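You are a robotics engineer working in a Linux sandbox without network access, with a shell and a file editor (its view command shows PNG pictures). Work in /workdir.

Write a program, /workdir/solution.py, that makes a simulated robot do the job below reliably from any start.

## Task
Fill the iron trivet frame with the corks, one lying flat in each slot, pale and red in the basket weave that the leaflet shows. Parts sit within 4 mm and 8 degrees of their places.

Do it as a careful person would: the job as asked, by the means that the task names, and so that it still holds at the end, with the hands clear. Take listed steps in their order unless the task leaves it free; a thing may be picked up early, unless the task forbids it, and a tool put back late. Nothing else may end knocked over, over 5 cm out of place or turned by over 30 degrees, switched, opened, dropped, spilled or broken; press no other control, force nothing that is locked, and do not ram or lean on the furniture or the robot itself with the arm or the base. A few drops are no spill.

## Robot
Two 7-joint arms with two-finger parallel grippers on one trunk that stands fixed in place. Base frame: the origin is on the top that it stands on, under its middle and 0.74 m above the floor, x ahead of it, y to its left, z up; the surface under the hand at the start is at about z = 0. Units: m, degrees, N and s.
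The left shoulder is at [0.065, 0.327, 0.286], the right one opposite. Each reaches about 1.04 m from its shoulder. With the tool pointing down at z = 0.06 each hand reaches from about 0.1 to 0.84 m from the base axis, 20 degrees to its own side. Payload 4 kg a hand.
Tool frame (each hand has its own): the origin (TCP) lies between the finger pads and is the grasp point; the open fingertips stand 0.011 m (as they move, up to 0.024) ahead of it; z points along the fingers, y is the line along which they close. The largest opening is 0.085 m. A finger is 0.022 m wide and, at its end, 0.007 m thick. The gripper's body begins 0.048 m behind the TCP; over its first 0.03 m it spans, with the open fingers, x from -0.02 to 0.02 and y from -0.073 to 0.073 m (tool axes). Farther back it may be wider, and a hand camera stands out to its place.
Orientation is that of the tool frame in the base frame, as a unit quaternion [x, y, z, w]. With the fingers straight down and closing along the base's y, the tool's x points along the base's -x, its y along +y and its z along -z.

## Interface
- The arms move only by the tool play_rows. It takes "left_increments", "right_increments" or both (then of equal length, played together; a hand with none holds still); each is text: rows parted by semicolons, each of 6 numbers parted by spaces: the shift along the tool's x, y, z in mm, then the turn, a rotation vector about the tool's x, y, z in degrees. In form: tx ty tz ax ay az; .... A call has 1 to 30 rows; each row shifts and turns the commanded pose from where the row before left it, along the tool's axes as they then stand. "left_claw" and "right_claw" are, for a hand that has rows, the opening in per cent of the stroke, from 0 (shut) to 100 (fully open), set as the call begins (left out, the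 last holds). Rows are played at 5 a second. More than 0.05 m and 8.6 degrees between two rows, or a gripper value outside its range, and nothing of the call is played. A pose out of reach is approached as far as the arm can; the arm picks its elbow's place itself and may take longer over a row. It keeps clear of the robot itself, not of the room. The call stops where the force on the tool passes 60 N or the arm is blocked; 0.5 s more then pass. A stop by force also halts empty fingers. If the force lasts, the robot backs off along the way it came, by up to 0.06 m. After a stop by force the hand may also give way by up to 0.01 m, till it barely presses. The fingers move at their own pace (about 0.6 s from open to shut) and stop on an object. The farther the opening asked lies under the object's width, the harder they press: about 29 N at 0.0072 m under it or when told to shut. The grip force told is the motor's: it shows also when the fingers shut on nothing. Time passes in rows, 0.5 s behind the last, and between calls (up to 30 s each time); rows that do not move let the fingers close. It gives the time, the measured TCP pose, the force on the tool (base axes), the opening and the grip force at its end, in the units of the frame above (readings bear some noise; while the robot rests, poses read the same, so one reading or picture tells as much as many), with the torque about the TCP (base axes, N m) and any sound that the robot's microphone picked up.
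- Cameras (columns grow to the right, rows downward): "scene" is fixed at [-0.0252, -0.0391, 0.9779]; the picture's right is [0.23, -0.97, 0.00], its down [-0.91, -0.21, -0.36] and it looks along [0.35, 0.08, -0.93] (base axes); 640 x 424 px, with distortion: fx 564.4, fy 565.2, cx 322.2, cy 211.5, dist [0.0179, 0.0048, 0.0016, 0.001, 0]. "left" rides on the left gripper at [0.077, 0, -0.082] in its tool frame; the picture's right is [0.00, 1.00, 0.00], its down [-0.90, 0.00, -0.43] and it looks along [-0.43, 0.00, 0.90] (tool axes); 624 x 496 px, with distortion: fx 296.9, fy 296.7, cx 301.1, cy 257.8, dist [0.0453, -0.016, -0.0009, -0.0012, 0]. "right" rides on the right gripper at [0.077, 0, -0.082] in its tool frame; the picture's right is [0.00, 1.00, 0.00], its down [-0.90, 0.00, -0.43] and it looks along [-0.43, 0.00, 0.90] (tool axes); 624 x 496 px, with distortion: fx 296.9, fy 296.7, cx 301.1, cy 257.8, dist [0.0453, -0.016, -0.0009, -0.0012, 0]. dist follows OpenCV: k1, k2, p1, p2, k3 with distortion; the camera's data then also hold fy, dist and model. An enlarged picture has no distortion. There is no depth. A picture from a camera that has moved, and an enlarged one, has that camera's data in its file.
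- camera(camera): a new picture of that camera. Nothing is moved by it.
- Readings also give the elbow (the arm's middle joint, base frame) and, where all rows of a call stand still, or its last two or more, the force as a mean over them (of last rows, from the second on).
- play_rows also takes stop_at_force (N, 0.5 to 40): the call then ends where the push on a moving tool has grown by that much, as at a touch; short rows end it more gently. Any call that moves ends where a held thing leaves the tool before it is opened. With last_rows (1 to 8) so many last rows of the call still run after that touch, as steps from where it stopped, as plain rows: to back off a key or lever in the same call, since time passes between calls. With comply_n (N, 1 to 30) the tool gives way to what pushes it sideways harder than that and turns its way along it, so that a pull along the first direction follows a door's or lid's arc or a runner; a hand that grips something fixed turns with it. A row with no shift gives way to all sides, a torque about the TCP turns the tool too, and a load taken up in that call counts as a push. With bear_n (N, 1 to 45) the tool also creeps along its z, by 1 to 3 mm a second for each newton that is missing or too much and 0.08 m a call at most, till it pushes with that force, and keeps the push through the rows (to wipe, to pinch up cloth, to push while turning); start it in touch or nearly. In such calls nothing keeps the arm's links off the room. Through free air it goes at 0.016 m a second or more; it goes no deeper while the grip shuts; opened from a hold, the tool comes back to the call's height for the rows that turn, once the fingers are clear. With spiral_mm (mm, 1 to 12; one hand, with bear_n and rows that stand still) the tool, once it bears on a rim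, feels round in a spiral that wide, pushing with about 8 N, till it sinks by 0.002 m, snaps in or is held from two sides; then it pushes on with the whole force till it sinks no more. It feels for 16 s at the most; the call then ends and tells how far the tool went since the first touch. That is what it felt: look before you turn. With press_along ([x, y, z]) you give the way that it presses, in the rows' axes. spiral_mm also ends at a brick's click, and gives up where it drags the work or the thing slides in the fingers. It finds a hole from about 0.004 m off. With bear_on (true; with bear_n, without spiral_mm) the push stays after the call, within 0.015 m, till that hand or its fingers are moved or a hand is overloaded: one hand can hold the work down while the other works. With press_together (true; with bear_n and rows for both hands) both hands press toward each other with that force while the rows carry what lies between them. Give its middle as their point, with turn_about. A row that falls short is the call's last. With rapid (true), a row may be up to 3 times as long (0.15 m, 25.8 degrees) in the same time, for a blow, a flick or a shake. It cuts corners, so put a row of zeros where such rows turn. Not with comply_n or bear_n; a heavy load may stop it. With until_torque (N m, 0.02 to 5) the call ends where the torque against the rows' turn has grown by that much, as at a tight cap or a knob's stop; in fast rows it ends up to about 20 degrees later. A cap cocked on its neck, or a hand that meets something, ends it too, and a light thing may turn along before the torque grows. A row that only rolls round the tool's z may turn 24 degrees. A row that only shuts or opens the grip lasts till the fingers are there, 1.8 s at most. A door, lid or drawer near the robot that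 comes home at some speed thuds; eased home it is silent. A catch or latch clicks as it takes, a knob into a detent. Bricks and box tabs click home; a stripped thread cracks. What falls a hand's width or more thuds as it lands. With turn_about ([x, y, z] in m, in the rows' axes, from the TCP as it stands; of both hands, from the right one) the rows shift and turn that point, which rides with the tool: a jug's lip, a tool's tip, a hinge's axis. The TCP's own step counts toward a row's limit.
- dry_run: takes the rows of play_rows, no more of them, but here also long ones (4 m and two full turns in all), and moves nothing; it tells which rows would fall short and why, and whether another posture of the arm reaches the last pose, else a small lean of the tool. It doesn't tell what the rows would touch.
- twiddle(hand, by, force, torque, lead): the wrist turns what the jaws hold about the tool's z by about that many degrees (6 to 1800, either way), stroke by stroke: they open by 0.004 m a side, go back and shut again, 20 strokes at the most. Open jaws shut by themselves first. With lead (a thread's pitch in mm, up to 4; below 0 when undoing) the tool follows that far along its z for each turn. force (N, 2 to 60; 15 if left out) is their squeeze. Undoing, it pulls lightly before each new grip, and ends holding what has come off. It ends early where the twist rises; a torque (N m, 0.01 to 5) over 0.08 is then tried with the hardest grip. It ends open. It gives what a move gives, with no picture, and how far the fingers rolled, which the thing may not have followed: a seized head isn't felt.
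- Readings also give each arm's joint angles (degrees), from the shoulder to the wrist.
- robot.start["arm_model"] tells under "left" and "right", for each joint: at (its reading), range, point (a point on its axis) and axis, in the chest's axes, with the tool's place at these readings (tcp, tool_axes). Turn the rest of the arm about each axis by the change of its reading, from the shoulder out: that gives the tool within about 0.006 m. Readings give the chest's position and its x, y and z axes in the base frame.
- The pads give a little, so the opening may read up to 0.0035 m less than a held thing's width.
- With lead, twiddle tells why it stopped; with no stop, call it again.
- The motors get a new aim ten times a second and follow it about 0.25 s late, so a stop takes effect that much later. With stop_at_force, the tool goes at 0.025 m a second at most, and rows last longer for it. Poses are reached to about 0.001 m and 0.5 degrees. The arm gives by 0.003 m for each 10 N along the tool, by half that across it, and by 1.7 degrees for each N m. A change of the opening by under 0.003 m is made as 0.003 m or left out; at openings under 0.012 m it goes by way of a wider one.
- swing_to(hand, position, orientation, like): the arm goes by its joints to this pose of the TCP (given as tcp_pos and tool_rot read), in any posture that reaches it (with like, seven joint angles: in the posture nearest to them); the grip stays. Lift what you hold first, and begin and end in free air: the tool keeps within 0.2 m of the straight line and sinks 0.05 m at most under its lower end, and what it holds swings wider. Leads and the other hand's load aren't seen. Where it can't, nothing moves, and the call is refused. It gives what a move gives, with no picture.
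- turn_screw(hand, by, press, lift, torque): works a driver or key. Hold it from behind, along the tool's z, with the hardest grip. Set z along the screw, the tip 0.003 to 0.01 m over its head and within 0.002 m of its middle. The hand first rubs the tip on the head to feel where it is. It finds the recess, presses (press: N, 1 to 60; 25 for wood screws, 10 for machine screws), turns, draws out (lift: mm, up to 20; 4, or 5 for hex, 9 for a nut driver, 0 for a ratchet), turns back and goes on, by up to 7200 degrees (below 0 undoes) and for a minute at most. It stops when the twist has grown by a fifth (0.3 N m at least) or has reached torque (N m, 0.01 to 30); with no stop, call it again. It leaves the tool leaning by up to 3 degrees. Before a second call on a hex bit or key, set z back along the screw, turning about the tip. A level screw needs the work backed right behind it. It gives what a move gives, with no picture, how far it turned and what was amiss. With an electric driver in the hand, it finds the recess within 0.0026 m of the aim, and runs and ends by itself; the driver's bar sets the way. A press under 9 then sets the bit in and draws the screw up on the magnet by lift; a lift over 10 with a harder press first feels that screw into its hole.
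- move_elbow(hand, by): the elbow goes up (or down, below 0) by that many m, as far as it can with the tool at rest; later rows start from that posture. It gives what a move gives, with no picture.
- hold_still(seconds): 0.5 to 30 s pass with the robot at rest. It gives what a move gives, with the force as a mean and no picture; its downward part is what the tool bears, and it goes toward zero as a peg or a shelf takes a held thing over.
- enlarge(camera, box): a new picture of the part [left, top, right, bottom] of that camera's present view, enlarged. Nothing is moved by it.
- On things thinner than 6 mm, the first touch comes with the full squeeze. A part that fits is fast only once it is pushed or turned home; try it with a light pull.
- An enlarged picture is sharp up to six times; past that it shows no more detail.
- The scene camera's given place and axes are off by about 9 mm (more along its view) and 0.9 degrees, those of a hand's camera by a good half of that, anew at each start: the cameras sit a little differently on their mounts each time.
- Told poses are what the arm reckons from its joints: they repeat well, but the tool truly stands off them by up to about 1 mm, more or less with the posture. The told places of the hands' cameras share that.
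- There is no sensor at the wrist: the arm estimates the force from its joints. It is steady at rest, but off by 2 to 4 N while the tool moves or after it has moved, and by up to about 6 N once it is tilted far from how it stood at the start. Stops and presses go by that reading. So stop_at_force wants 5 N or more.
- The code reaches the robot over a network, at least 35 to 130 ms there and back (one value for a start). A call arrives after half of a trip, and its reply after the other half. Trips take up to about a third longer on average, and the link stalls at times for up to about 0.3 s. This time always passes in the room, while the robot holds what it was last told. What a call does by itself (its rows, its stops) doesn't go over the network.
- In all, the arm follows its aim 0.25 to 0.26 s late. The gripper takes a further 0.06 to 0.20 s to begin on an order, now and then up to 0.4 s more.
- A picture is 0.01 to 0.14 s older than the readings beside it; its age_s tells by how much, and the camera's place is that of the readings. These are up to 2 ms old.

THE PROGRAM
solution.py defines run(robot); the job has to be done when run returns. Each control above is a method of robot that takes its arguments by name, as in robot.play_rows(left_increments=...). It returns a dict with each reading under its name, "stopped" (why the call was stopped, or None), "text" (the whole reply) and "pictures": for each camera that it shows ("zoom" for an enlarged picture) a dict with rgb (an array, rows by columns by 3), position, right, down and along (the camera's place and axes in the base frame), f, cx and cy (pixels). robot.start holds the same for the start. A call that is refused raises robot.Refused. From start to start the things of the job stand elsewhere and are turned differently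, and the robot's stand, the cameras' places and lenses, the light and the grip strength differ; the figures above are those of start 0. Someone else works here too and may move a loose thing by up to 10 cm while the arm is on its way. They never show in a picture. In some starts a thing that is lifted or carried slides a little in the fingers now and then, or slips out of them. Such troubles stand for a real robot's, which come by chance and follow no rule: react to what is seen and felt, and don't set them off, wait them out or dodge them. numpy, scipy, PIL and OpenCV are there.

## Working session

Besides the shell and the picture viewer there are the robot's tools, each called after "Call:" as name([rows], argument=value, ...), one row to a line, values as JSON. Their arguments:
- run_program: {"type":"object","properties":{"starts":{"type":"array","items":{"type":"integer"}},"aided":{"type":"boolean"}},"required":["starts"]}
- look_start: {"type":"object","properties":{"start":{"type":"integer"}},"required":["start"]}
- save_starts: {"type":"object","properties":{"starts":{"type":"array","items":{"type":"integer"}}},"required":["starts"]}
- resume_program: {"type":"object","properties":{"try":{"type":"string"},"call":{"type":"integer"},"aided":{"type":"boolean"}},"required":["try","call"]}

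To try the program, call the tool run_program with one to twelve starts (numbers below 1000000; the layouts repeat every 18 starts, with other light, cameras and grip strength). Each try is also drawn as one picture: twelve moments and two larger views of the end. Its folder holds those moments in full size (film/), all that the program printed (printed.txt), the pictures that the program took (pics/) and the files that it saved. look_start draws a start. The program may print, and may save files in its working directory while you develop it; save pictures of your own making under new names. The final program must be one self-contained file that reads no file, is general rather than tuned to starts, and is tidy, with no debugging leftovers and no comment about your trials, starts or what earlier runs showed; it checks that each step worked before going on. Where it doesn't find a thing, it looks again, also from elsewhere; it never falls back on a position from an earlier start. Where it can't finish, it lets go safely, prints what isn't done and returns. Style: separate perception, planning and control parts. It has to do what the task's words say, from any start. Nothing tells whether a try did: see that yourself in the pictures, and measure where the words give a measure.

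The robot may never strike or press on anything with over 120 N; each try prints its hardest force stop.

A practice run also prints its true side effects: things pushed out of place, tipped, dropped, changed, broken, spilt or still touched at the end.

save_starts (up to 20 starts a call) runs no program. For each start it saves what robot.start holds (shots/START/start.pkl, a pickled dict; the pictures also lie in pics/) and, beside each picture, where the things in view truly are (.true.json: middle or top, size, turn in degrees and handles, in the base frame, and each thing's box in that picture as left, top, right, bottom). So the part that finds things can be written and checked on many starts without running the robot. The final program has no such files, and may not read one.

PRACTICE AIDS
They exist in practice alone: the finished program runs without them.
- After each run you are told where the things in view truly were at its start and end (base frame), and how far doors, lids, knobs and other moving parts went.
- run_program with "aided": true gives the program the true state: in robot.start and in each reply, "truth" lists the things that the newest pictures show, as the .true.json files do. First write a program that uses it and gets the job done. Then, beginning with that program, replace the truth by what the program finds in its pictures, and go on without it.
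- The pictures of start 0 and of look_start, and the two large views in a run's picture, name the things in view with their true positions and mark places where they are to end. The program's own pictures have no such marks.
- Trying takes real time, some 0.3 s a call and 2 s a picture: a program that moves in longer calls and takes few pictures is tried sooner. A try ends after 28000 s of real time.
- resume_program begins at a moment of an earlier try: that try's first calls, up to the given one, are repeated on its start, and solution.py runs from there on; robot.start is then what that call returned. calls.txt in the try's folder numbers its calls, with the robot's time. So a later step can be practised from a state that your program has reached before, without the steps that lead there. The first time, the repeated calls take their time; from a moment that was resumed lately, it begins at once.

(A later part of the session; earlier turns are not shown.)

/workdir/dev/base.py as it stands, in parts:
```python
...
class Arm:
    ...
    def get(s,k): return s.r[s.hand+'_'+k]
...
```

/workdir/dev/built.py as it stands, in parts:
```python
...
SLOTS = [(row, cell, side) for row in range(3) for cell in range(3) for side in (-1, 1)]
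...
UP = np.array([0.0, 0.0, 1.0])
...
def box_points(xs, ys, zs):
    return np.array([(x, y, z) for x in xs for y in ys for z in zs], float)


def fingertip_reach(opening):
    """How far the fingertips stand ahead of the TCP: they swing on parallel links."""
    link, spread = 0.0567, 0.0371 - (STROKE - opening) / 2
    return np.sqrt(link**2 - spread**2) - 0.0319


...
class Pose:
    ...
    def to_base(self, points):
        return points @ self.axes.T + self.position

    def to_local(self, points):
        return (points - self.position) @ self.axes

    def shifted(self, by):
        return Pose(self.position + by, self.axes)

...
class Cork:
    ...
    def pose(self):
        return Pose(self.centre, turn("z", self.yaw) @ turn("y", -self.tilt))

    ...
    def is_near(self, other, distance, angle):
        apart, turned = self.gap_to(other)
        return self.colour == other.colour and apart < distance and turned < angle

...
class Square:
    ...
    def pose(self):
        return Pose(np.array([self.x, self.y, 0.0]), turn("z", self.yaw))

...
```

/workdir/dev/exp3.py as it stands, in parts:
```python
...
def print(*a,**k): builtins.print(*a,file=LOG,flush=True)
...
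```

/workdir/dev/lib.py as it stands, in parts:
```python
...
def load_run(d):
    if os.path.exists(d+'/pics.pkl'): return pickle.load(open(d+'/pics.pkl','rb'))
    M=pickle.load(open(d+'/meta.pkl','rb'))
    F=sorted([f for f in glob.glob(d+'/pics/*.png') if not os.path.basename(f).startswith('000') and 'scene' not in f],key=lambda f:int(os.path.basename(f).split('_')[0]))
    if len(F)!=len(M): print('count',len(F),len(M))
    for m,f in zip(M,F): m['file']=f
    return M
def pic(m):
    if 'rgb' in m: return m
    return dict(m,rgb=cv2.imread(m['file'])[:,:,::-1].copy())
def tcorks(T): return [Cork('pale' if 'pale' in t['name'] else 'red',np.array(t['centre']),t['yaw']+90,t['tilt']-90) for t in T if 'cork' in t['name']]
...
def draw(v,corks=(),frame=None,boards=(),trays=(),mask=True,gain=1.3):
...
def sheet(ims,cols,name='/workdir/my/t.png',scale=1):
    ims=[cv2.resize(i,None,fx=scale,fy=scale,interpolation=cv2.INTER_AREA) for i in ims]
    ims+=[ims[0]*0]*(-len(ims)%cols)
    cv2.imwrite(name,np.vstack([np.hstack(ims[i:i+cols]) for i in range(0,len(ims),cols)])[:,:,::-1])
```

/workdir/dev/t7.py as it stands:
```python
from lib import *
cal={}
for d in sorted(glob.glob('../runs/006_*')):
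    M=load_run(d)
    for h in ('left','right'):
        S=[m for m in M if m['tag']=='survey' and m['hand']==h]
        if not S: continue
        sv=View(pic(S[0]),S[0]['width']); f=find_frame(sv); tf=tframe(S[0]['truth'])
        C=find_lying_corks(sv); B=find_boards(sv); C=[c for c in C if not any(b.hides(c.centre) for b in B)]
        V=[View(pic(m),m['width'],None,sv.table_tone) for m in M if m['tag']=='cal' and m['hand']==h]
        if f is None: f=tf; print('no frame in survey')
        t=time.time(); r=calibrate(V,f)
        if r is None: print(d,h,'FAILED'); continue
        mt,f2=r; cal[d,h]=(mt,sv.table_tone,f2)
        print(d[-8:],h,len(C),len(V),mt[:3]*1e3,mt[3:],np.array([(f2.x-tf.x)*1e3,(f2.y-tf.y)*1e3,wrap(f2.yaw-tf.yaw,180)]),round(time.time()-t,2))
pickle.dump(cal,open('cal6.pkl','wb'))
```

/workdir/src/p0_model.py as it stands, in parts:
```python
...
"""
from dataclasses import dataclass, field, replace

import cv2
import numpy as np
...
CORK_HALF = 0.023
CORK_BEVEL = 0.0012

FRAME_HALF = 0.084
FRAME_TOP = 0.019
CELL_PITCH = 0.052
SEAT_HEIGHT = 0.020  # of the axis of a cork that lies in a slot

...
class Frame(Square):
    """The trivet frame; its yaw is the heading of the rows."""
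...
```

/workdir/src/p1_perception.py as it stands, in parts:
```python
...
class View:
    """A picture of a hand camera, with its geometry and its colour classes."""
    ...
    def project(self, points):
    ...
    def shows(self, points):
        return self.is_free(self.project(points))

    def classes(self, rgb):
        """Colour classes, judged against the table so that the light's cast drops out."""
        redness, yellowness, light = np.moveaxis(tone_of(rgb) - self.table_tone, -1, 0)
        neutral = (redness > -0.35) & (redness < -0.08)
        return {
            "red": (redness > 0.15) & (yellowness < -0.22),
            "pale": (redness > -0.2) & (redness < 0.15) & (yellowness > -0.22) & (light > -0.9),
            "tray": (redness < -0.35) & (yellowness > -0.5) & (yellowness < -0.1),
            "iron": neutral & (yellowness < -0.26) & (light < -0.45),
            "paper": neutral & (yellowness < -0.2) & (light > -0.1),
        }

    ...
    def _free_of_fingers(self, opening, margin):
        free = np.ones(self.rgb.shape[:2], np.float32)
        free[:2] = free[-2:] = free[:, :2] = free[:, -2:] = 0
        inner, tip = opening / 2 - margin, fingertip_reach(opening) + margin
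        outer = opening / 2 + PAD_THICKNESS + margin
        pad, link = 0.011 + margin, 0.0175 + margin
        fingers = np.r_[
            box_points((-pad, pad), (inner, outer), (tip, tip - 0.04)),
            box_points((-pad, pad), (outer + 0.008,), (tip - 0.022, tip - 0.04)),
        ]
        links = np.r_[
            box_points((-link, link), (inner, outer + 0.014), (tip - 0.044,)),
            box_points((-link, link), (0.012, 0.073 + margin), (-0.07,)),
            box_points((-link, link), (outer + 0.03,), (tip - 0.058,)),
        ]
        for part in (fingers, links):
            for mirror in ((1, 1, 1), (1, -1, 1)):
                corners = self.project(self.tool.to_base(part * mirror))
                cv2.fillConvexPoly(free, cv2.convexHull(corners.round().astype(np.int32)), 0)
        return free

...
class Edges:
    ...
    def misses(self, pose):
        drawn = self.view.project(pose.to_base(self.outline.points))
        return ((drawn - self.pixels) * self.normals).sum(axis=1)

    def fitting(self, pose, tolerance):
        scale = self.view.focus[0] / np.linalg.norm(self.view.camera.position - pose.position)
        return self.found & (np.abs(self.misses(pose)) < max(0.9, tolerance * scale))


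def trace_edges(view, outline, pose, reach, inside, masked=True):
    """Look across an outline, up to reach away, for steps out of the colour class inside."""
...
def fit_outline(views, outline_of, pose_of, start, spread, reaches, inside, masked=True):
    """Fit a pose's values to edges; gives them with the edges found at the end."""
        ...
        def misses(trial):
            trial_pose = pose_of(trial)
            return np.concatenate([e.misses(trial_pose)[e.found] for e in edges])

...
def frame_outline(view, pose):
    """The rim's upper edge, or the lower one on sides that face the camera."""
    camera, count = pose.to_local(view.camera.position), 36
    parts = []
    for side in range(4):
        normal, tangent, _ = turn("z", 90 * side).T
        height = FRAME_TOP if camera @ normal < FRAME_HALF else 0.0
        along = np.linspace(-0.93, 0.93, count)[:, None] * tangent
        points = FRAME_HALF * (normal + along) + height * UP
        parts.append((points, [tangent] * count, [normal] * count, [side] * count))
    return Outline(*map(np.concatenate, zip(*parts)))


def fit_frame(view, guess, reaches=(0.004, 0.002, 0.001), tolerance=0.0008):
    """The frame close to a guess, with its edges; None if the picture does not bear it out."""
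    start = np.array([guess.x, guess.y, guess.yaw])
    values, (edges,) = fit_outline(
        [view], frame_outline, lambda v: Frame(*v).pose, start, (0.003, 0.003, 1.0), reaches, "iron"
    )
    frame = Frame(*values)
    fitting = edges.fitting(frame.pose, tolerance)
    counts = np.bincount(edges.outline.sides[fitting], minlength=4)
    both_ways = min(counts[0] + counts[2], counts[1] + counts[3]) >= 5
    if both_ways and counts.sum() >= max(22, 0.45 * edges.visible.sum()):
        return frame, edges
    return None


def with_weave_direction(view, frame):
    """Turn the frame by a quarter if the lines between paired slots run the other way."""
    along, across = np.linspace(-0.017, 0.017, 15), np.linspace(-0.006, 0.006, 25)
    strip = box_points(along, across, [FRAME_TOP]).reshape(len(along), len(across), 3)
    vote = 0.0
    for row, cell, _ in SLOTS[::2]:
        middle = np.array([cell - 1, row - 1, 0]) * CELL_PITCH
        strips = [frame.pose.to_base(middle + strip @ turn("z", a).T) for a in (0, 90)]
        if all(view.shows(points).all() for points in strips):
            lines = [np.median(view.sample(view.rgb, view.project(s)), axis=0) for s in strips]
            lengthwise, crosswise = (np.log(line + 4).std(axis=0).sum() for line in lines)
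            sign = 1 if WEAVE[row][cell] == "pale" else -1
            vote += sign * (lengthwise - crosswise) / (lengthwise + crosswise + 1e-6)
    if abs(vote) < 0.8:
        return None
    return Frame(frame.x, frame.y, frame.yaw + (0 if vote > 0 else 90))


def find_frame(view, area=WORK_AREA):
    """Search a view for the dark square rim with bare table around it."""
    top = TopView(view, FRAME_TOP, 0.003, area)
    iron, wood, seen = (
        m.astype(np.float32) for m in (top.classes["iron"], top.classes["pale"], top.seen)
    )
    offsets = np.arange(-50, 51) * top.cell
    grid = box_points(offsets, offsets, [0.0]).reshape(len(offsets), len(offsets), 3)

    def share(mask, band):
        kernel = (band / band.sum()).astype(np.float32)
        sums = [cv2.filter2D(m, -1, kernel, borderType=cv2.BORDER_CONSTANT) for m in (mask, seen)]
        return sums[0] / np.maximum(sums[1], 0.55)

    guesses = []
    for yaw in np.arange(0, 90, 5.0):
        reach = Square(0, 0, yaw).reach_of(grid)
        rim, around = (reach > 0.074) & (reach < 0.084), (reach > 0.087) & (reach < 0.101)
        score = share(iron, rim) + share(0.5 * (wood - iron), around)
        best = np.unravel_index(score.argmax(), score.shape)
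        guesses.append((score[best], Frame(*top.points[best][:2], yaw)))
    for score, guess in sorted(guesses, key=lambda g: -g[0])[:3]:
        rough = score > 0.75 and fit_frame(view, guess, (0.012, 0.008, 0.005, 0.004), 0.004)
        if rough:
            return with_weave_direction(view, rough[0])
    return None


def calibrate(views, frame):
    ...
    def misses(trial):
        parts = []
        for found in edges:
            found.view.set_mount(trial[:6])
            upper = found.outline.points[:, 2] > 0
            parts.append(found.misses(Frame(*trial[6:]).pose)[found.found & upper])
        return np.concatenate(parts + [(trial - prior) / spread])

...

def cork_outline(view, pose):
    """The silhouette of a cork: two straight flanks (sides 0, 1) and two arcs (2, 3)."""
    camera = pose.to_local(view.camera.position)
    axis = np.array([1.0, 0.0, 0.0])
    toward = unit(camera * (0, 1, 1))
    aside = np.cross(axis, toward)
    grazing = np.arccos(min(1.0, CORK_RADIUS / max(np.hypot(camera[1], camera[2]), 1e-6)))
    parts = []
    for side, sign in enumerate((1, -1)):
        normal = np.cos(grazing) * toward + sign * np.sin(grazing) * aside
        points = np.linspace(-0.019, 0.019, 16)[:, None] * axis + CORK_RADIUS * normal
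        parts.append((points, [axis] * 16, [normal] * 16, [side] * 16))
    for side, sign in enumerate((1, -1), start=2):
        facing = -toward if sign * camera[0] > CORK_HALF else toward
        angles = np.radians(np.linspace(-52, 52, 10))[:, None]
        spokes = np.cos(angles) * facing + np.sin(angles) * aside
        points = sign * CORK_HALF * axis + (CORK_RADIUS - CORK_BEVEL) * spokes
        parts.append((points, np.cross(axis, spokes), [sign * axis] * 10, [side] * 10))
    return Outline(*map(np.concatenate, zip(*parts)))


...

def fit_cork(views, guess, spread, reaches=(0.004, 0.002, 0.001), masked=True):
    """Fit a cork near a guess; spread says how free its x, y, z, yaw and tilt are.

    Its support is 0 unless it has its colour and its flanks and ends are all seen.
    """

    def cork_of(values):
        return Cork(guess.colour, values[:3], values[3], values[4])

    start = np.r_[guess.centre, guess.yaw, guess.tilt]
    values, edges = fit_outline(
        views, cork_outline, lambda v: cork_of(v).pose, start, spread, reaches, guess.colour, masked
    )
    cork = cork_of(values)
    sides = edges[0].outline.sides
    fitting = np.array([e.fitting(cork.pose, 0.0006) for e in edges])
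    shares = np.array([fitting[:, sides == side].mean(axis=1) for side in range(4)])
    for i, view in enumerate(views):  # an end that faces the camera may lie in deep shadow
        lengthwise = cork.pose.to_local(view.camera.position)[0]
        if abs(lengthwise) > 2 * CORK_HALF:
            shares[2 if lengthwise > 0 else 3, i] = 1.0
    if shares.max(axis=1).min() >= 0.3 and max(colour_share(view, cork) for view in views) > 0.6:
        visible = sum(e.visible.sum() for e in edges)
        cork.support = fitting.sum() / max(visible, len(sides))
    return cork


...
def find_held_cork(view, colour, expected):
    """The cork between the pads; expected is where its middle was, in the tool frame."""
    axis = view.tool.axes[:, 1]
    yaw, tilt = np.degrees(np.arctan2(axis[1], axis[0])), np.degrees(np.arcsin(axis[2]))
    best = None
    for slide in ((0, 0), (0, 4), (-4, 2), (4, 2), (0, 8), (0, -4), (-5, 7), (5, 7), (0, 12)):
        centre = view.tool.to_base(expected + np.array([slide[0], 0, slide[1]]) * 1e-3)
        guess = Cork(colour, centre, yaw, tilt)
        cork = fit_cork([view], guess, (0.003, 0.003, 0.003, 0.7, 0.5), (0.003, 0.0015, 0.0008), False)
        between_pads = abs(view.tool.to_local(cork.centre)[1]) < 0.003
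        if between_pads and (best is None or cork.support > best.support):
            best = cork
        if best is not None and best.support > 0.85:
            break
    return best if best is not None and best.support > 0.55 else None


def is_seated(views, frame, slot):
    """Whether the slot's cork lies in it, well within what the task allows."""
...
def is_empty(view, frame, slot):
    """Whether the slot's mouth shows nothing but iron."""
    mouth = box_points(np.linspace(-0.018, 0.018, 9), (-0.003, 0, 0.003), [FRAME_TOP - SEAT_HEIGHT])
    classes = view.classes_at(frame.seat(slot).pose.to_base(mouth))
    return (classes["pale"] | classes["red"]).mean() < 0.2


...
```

View /workdir/my/t.png

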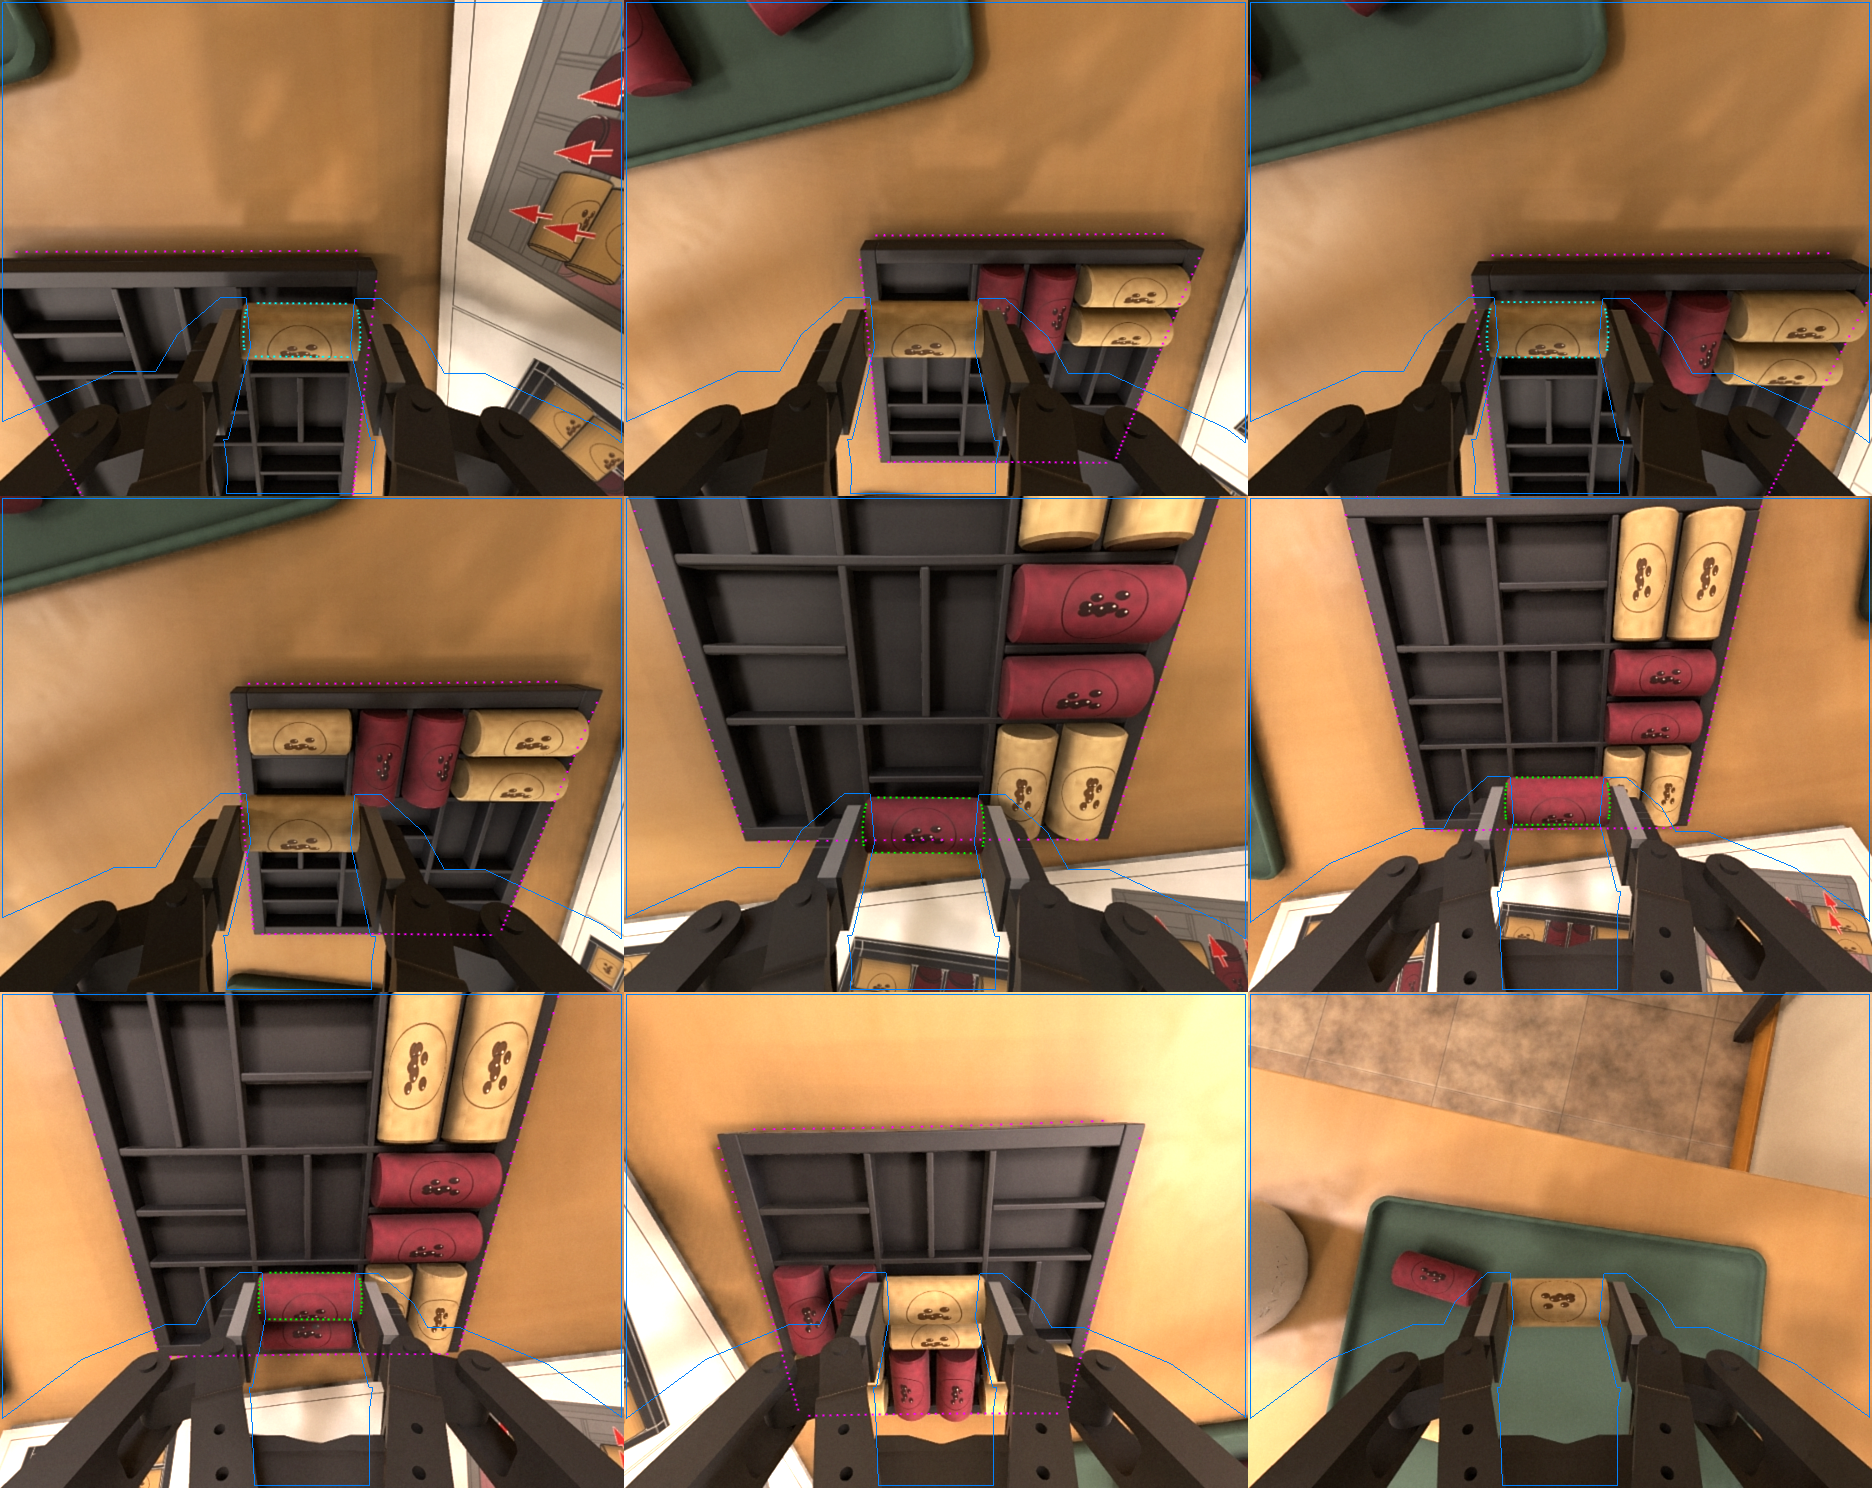

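```bash
cd /workdir/dev; cat > t12.py <<'EOF'
from lib import *
cal=pickle.load(open('cal6.pkl','rb'))
H=[];R={'pale':[],'red':[]}
for d in sorted(glob.glob('../runs/006_*')):
    M=load_run(d)
    for m in M:
        tag=m['tag'].split()[-1]
        if tag not in ('lifted','over','low','after','hover'): continue
        mt,tone,f=cal[d,m['hand']]; v=View(pic(m),m['width'],mt,tone)
        o=frame_outline(v,f.pose); low=o.points[:,2]==0
        if low.any() and tag!='lifted':
            e=trace_edges(v,o,f.pose,0.006,'iron'); k=low&e.found
            if k.sum()>15:
                m0=e.misses(f.pose); m1=e.misses(f.pose.shifted(0.001*UP)); cam=f.pose.to_local(v.camera.position)
                H.append((np.median((-m0/(m1-m0))[k]),np.degrees(np.arctan2(np.abs(cam[:2]).max()-0.084,cam[2]))))
        if tag in ('lifted','over','low'):
            t=min(tcorks(m['truth']),key=lambda c:np.linalg.norm(c.centre-v.tool.to_base(np.array([0,0,0.022]))))
            ax=v.tool.axes[:,1]; t.yaw=np.degrees(np.arctan2(ax[1],ax[0])); t.tilt=0
            o=cork_outline(v,t.pose); e=trace_edges(v,o,t.pose,0.003,t.colour,False); ms=e.misses(t.pose)
            if all((e.found&(o.sides==s)).sum()>5 for s in range(4)):
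                r=[np.median(ms[e.found&(o.sides==s)]) for s in range(4)]
                R[t.colour].append((r[0]+r[1],r[2]+r[3]))
H=np.array(H); 
for lo,hi in ((0,10),(10,15),(15,20),(20,30),(30,40),(40,70)):
    k=(H[:,1]>=lo)&(H[:,1]<hi); print(lo,hi,k.sum(),np.percentile(H[k,0],(10,50,90)) if k.any() else '')
for c in R: a=np.array(R[c]); print(c,len(a),np.percentile(a,(5,25,50,75,95),axis=0).T)
EOF
python3 t12.py
```

```text
0 10 43 [ 1.38 15.19 28.75]
10 15 34 [ 3.45  5.96 17.61]
15 20 23 [ 4.84  6.92 12.56]
20 30 14 [5.11 5.98 6.88]
30 40 5 [ 6.34  8.43 43.39]
40 70 3 [0.66 6.01 9.86]
pale 108 [[-1.11 -0.71 -0.51 -0.17  1.81]
 [ 2.23  2.68  2.97  3.45  4.24]]
red 105 [[-1.2  -0.69 -0.38 -0.06  0.41]
 [ 0.3   1.09  2.07  2.98  3.63]]/workdir/dev/t12.py:15: RuntimeWarning: divide by zero encountered in divide
  H.append((np.median((-m0/(m1-m0))[k]),np.degrees(np.arctan2(np.abs(cam[:2]).max()-0.084,cam[2]))))
/workdir/dev/t12.py:15: RuntimeWarning: invalid value encountered in divide
  H.append((np.median((-m0/(m1-m0))[k]),np.degrees(np.arctan2(np.abs(cam[:2]).max()-0.084,cam[2]))))
```

```bash
cd /workdir; python3 - <<'EOF'
p='src/p0_model.py'; s=open(p).read()
s=s.replace("FRAME_TOP = 0.019\n","FRAME_TOP = 0.019\nFRAME_FEET = 0.006\n")
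s=s.replace("CORK_BEVEL = 0.0012\n","CORK_BEVEL = 0.0012\nPAD_GIVE = 0.0006  # how much of each end a pad hides\n")
open(p,'w').write(s)
p='src/p1_perception.py'; s=open(p).read()
s=s.replace("< FRAME_HALF else 0.0\n","< FRAME_HALF else FRAME_FEET\n")
s=s.replace("found.outline.points[:, 2] > 0","found.outline.points[:, 2] > FRAME_FEET")
a=s.index('def fit_frame'); b=s.index('def with_weave')
s=s[:a]+'''def fit_frame(view, guess, reaches=(0.004, 0.002, 0.001), tolerance=0.0008, ways=(0, 1)):
    """The frame close to a guess, or None if the picture does not bear it out.

    ways lists the frame's axes along which its edges have to fix its place.
    """
    start = np.array([guess.x, guess.y, guess.yaw])
    values, (edges,) = fit_outline(
        [view], frame_outline, lambda v: Frame(*v).pose, start, (0.003, 0.003, 1.0), reaches, "iron"
    )
    frame = Frame(*values)
    counts = np.bincount(edges.outline.sides[edges.fitting(frame.pose, tolerance)], minlength=4)
    fixed = all(counts[way] + counts[way + 2] >= 8 for way in ways)
    return frame if fixed and counts.sum() >= max(20, 0.45 * edges.visible.sum()) else None


'''+s[b:]
s=s.replace("with_weave_direction(view, rough[0])","with_weave_direction(view, rough)")
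s=s.replace("def cork_outline(view, pose):","def cork_outline(view, pose, half=CORK_HALF):")
s=s.replace("sign * camera[0] > CORK_HALF","sign * camera[0] > half").replace("points = sign * CORK_HALF * axis","points = sign * half * axis")
s=s.replace("reaches=(0.004, 0.002, 0.001), masked=True):\n    \"\"\"Fit a cork","reaches=(0.004, 0.002, 0.001), held=False):\n    \"\"\"Fit a cork")
s=s.replace('''    start = np.r_[guess.centre, guess.yaw, guess.tilt]
    values, edges = fit_outline(
        views, cork_outline, lambda v: cork_of(v).pose, start, spread, reaches, guess.colour, masked
    )''','''    start = np.r_[guess.centre, guess.yaw, guess.tilt]
    outline = partial(cork_outline, half=CORK_HALF - held * PAD_GIVE)
    values, edges = fit_outline(
        views, outline, lambda v: cork_of(v).pose, start, spread, reaches, guess.colour, not held
    )''')
s=s.replace("(0.003, 0.0015, 0.0008), False)","(0.003, 0.0015, 0.0008), True)")
open(p,'w').write(s)
p='src/p0_model.py'; s=open(p).read()
s=s.replace("from dataclasses import dataclass, field, replace\n","from dataclasses import dataclass, field, replace\nfrom functools import partial\n")
open(p,'w').write(s)
EOF
cd dev; cat > t11.py <<'EOF'
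from lib import *
cal=pickle.load(open('cal6.pkl','rb'))
ims=[];E={}
for d in sorted(glob.glob('../runs/006_*')):
    M=load_run(d)
    for m in M:
        tag=m['tag'].split()[-1]
        if tag not in ('lifted','over','low'): continue
        mt,tone,f=cal[d,m['hand']]; v=View(pic(m),m['width'],mt,tone)
        t=min(tcorks(m['truth']),key=lambda c:np.linalg.norm(c.centre-v.tool.to_base(np.array([0,0,0.022]))))
        t0=time.time(); c=find_held_cork(v,t.colour,np.array([0,0,0.022])); dt=time.time()-t0
        r=None; bad=False
        if c is None: print('no held',d,m['tag'],t.colour,v.tool.to_local(t.centre)*1e3); bad=True
        else:
            e=v.tool.axes.T@(c.centre-t.centre)*1e3
            E.setdefault('held',[]).append((*e,c.support,v.tool.to_local(c.centre)[1]*1e3))
            if np.abs(e).max()>3: print('off',d,m['tag'],t.colour,e,c.support); bad=True
        if tag!='lifted':
            way=0 if abs(v.tool.axes[:,1]@f.pose.axes[:,0])>0.7 else 1
            g=fit_frame(v,f,ways=(way,))
            if g is None: print('no frame',d,m['tag']); bad=True
            else: E.setdefault('frame '+tag,[]).append((*(v.tool.axes.T@[g.x-f.x,g.y-f.y,0]*1e3)[:2],g.yaw-f.yaw))
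        if bad: ims.append(draw(v,[c] if c else [],f)[240:400,200:400])
for k in E:
    a=np.array(E[k]); print(k,len(a),'mean',a.mean(0),'sd',a.std(0),'min',a.min(0),'max',a.max(0))
if ims: sheet(ims,5,scale=2)
EOF
python3 t11.py
```

```text
off ../runs/006_start1 0 over pale [-2.99  0.38  3.56] 0.8076923076923077
off ../runs/006_start1 1 low pale [-8.33  1.61  7.09] 0.8269230769230769
no frame ../runs/006_start1 4 low
off ../runs/006_start1 5 low pale [-8.02  1.4   5.84] 0.9038461538461539
off ../runs/006_start12 9 lifted pale [-3.93  0.47  4.92] 0.8461538461538461
no frame ../runs/006_start13 6 low
no held ../runs/006_start14 0 low pale [ 1.58  0.06 22.22]
no frame ../runs/006_start14 0 low
no held ../runs/006_start14 1 over pale [ 0.72  0.46 22.05]
off ../runs/006_start14 1 low pale [-10.01   2.51  10.1 ] 0.8461538461538461
no frame ../runs/006_start14 4 over
off ../runs/006_start14 4 low pale [-9.04 -2.48  8.56] 0.7307692307692307
no frame ../runs/006_start14 4 low
no held ../runs/006_start14 5 low pale [ 1.11  0.34 22.76]
no held ../runs/006_start14 12 low pale [-1.91 -0.03 28.3 ]
off ../runs/006_start14 13 low pale [-8.92  0.25  9.5 ] 0.7692307692307693
no frame ../runs/006_start3 6 low
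no frame ../runs/006_start3 7 low
held 221 mean [-0.02  0.08 -0.27  0.93  0.05] sd [1.65 0.75 1.5  0.06 0.42] min [-10.01  -2.48  -2.59   0.63  -1.97] max [ 2.37  2.51 10.1   1.    2.22]
frame over 74 mean [-0.12  0.16 -0.01] sd [0.73 0.54 0.13] min [-2.37 -1.29 -0.58] max [1.92 2.56 0.4 ]
frame low 69 mean [-0.03  0.17 -0.01] sd [0.61 0.58 0.11] min [-1.77 -1.2  -0.37] max [1.73 2.46 0.38]
```

View /workdir/my/t.png

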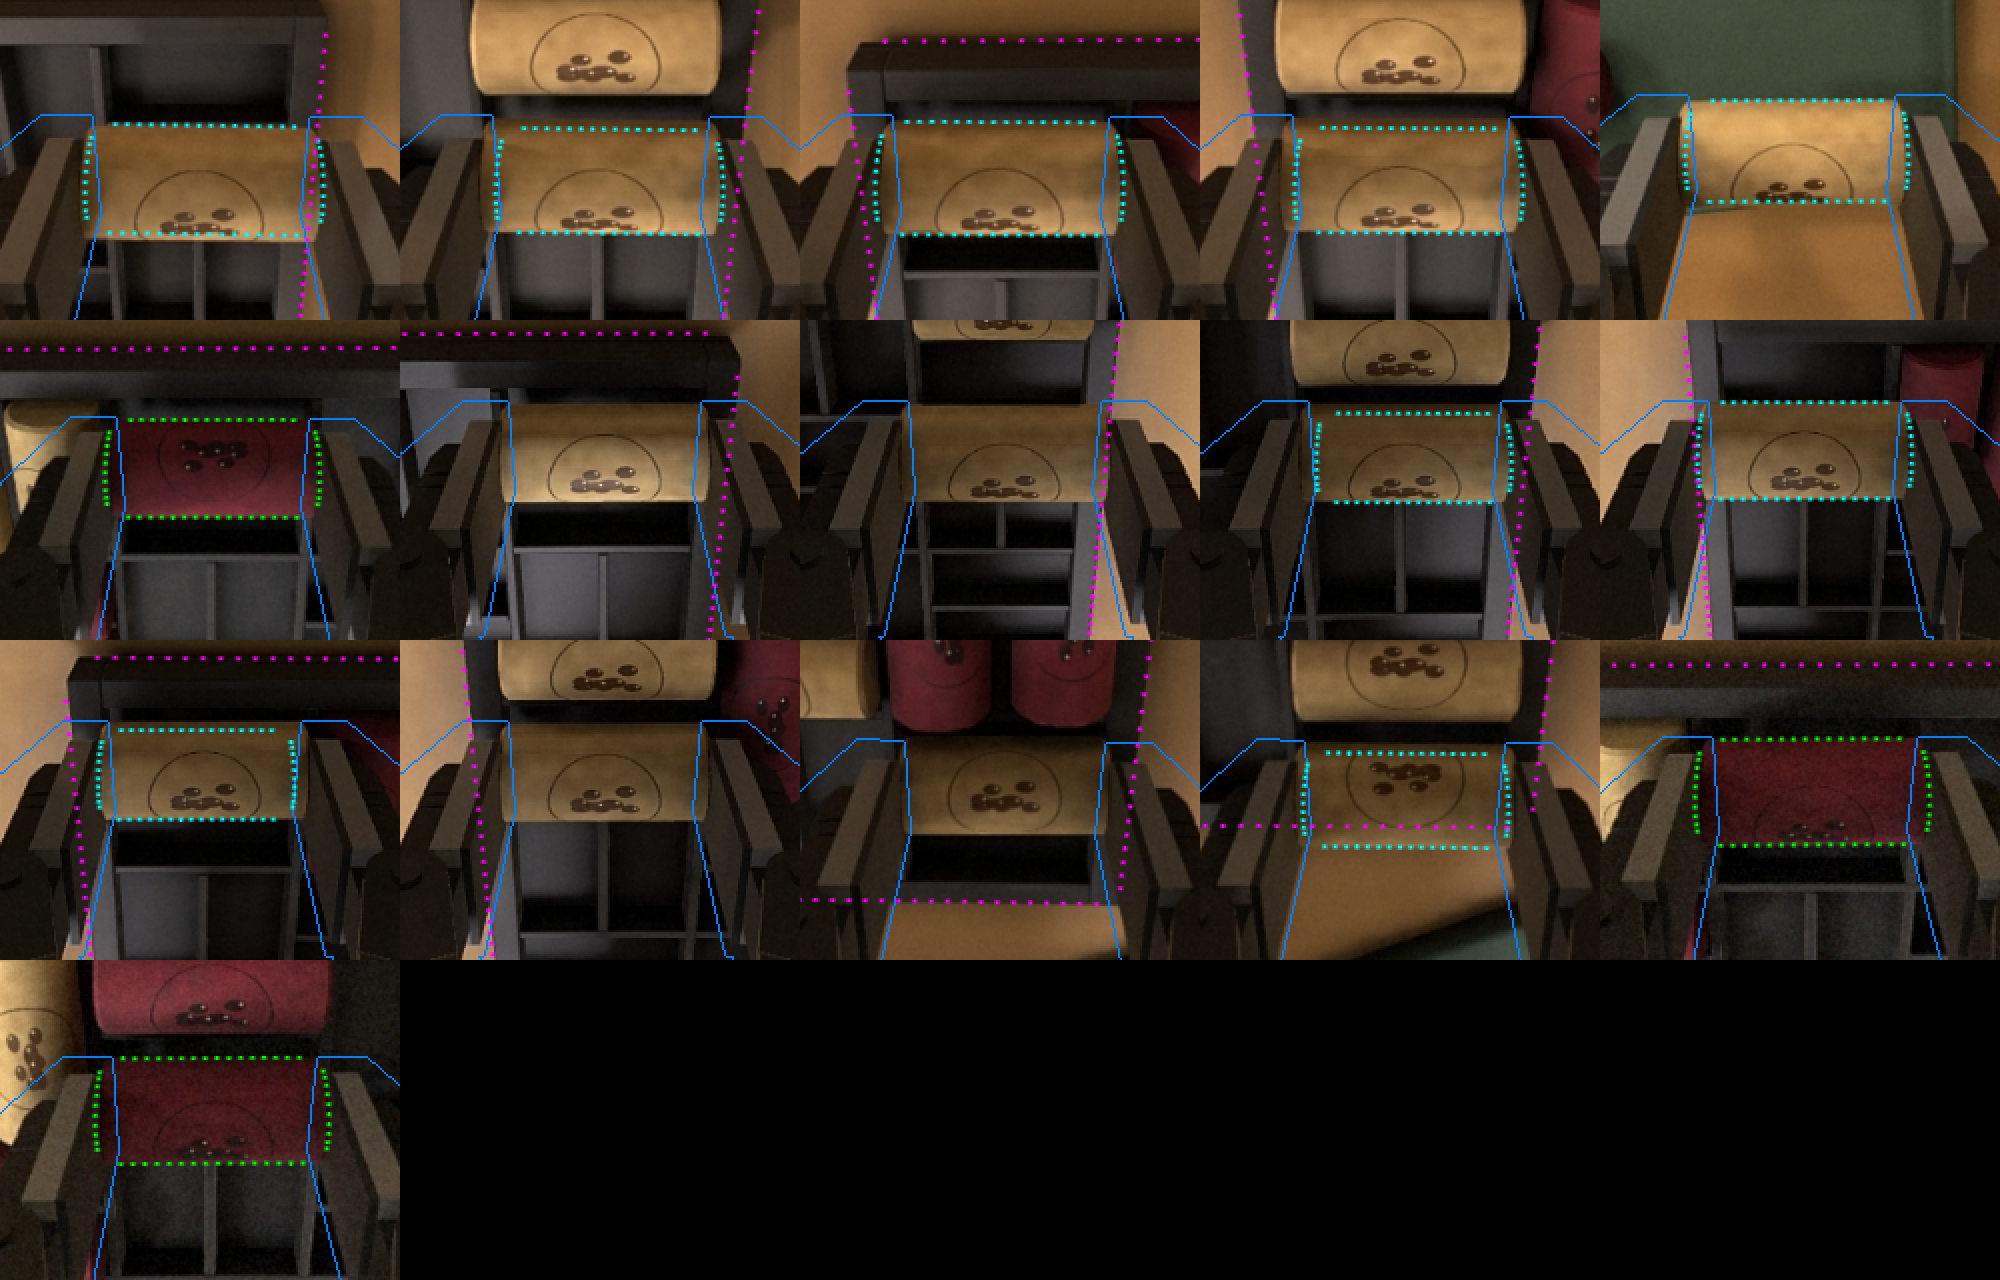

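```bash
cd /workdir; python3 - <<'EOF'
p='src/p1_perception.py'; s=open(p).read()
s=s.replace("(yellowness > -0.22) & (light > -0.9)","(yellowness > -0.22) & (light > -1.8)")
s=s.replace("(redness > -0.2) & (redness < 0.15) & (yellowness > -0.22)","(redness > -0.2) & (redness < 0.2) & (yellowness > -0.22)")
s=s.replace("(outer + 0.008,), (tip - 0.022, tip - 0.04)","(outer + 0.006,), (tip - 0.028, tip - 0.04)")
s=s.replace("inner, tip = opening / 2 - margin, fingertip_reach(opening) + margin","inner, tip = opening / 2 - margin, fingertip_reach(opening)")
s=s.replace("(inner, outer + 0.014), (tip - 0.044,)","(inner, outer + 0.01), (tip - 0.044,)").replace("(outer + 0.03,), (tip - 0.058,)","(outer + 0.026,), (tip - 0.058,)")
open(p,'w').write(s)
EOF
cd dev; python3 t11.py; cat > t13.py <<'EOF'
from lib import *
cal=pickle.load(open('cal6.pkl','rb'))
ims=[]
for d,tags in (('1',('7 over','8 hover','7 after')),('14',('4 over','cal','9 after'))):
    d='../runs/006_start'+d; M=load_run(d)
    for t in tags:
        m=[m for m in M if m['tag']==t][0]; mt,tone,f=cal[d,m['hand']]; v=View(pic(m),m['width'],mt,tone); ims.append(draw(v,[],f,gain=1.6)[200:])
sheet(ims,3,name='/workdir/my/t2.png')
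EOF
python3 t13.py
```

```text
no frame ../runs/006_start1 4 low
no frame ../runs/006_start13 6 low
no frame ../runs/006_start14 0 low
no frame ../runs/006_start14 4 over
no frame ../runs/006_start14 4 low
no held ../runs/006_start14 12 low pale [-1.91 -0.03 28.3 ]
no frame ../runs/006_start3 7 low
held 224 mean [ 0.14  0.05 -0.5   0.95  0.03] sd [0.94 0.7  0.59 0.04 0.32] min [-2.17 -2.02 -2.59  0.75 -0.62] max [2.37 1.97 0.94 1.   0.68]
frame over 74 mean [-0.13  0.16 -0.01] sd [0.72 0.54 0.12] min [-2.47 -1.29 -0.59] max [1.93 2.56 0.36]
frame low 70 mean [-0.03  0.17 -0.01] sd [0.62 0.58 0.11] min [-1.77 -1.2  -0.37] max [1.73 2.46 0.36]
```

View /workdir/my/t2.png

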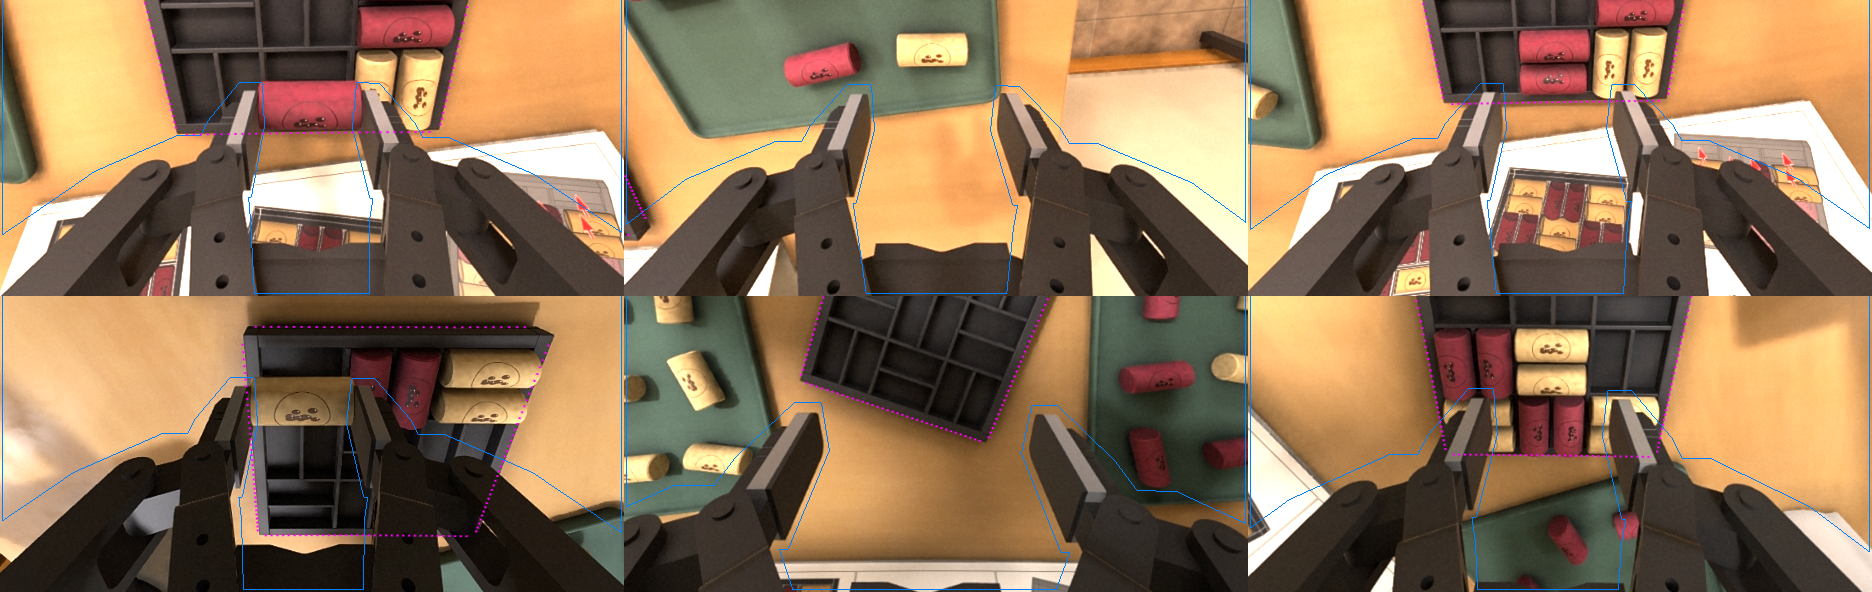

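```bash
cd /workdir; python3 - <<'EOF'
p='src/p1_perception.py'; s=open(p).read()
s=s.replace('''        for part in (fingers, links):''','''        palm = box_points((-0.02, 0.02 + margin), (0.0, 0.04), (-0.048, -0.08))
        for part in (fingers, links, palm):''')
s=s.replace("view.camera.position), 36","view.camera.position), 72")
s=s.replace("counts[way + 2] >= 8","counts[way + 2] >= 10").replace("max(20, 0.45 * edges","max(40, 0.45 * edges")
open(p,'w').write(s)
EOF
cd dev; python3 t7.py | tail -4; python3 t11.py; cat > t14.py <<'EOF'
from lib import *
cal=pickle.load(open('cal6.pkl','rb'))
ims=[];n=0;cnt={}
for d in sorted(glob.glob('../runs/006_*')):
    M=load_run(d)
    for m in M:
        tag=m['tag'].split()[-1]
        if tag not in ('after','over'): continue
        mt,tone,f=cal[d,m['hand']]; v=View(pic(m),m['width'],mt,tone)
        g=fit_frame(v,f,ways=()) or f
        T=tcorks(m['truth'])
        for s in SLOTS:
            seat=g.seat(s); full=any(t.is_near(seat,0.005,8) for t in T)
            own=np.linalg.norm((v.tool.to_base(np.array([0,0,0.022]))-seat.centre)[:2])<0.008
            if tag=='over':
                if own:
                    r=is_empty(v,g,s); cnt[('over empty',r)]=cnt.get(('over empty',r),0)+1
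                    if not r: ims.append(draw(v,[seat],g)[200:400,200:400])
                continue
            ends=seat.pose.to_base(box_points((-0.025,0.025),(-0.012,0.012),(0,)))
            if not v.shows(ends).all() and not own: continue
            r=(own,full,is_seated([v],g,s),is_empty(v,g,s)); cnt[r]=cnt.get(r,0)+1
            if r[2]!=full or r[3]==full:
                u=np.clip(v.project(seat.centre).astype(int),100,(523,395)); ims.append(draw(v,[seat],g)[u[1]-100:u[1]+100,u[0]-100:u[0]+100]); print(d,m['tag'],s,r)
print(cnt)
if ims: sheet(ims[:24],8,scale=1.2)
EOF
python3 t14.py | tail -30
```

```text
no frame in survey
_start14 left 9 3 [-0.03 -2.06 -4.94] [-0.38 -0.23 -0.71] [-0.75  0.15  0.26] 0.11
_start14 right 11 3 [-1.59  2.7  -9.88] [-0.03  0.48 -0.38] [-0.92 -1.09  0.41] 0.12
6_start3 left 13 3 [-2.73  0.04 -1.2 ] [-0.28  0.11  0.44] [-0.36  0.22 -0.22] 0.14
no frame ../runs/006_start1 4 low
no frame ../runs/006_start13 6 low
no frame ../runs/006_start14 0 low
no frame ../runs/006_start14 1 low
no frame ../runs/006_start14 4 over
no frame ../runs/006_start14 4 low
no held ../runs/006_start14 12 low pale [-1.91 -0.03 28.3 ]
held 224 mean [ 0.06  0.02 -0.48  0.95 -0.01] sd [0.87 0.71 0.58 0.05 0.41] min [-2.17 -1.9  -2.58  0.75 -0.92] max [2.38 1.85 0.94 1.   0.7 ]
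frame over 74 mean [-0.19  0.13 -0.  ] sd [0.77 0.57 0.13] min [-2.97 -1.35 -0.5 ] max [1.96 2.59 0.34]
frame low 70 mean [-0.09  0.12 -0.  ] sd [0.6  0.62 0.12] min [-2.52 -1.23 -0.38] max [1.77 2.51 0.36]
../runs/006_start13 13 after (1, 2, -1) (np.False_, True, False, np.False_)
../runs/006_start13 14 after (0, 0, 1) (np.False_, True, False, np.False_)
../runs/006_start13 14 after (0, 1, -1) (np.False_, True, False, np.False_)
../runs/006_start13 14 after (2, 1, -1) (np.True_, True, False, np.False_)
../runs/006_start14 0 after (0, 0, -1) (np.True_, True, False, np.False_)
../runs/006_start14 3 after (0, 0, -1) (np.False_, True, False, np.False_)
../runs/006_start14 3 after (0, 1, -1) (np.False_, True, False, np.False_)
../runs/006_start14 7 after (1, 0, -1) (np.False_, True, False, np.False_)
../runs/006_start14 8 after (0, 2, 1) (np.False_, True, False, np.False_)
../runs/006_start14 9 after (1, 1, -1) (np.False_, True, False, np.False_)
../runs/006_start14 10 after (0, 1, 1) (np.False_, True, False, np.False_)
../runs/006_start14 10 after (1, 0, -1) (np.False_, True, False, np.False_)
../runs/006_start14 10 after (1, 0, 1) (np.False_, True, False, np.False_)
../runs/006_start14 10 after (1, 2, -1) (np.True_, True, False, np.False_)
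../runs/006_start14 11 after (1, 0, -1) (np.False_, True, False, np.False_)
../runs/006_start14 11 after (1, 0, 1) (np.False_, True, False, np.False_)
../runs/006_start14 11 after (1, 2, -1) (np.False_, True, False, np.False_)
../runs/006_start14 12 after (1, 0, -1) (np.False_, True, False, np.False_)
../runs/006_start14 12 after (1, 2, 1) (np.False_, True, False, np.False_)
../runs/006_start14 14 after (1, 0, 1) (np.False_, True, False, np.False_)
../runs/006_start3 2 after (2, 2, -1) (np.False_, True, False, np.False_)
../runs/006_start3 2 after (2, 2, 1) (np.False_, True, False, np.False_)
../runs/006_start3 7 after (2, 1, 1) (np.False_, True, np.False_, np.False_)
../runs/006_start3 10 after (1, 1, -1) (np.False_, True, False, np.False_)
../runs/006_start3 10 after (1, 1, 1) (np.False_, True, False, np.False_)
../runs/006_start3 12 after (1, 0, -1) (np.False_, True, False, np.False_)
../runs/006_start3 13 after (1, 0, -1) (np.False_, True, False, np.False_)
../runs/006_start3 14 after (1, 2, -1) (np.False_, True, False, np.False_)
../runs/006_start3 14 after (2, 1, 1) (np.False_, True, False, np.False_)
{('over empty', np.True_): 73, (np.True_, True, np.True_, np.False_): 66, (np.False_, False, False, np.True_): 483, (np.False_, True, np.True_, np.False_): 303, (np.False_, True, False, np.False_): 57, (np.True_, True, False, np.False_): 9, ('over empty', np.False_): 2}
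```

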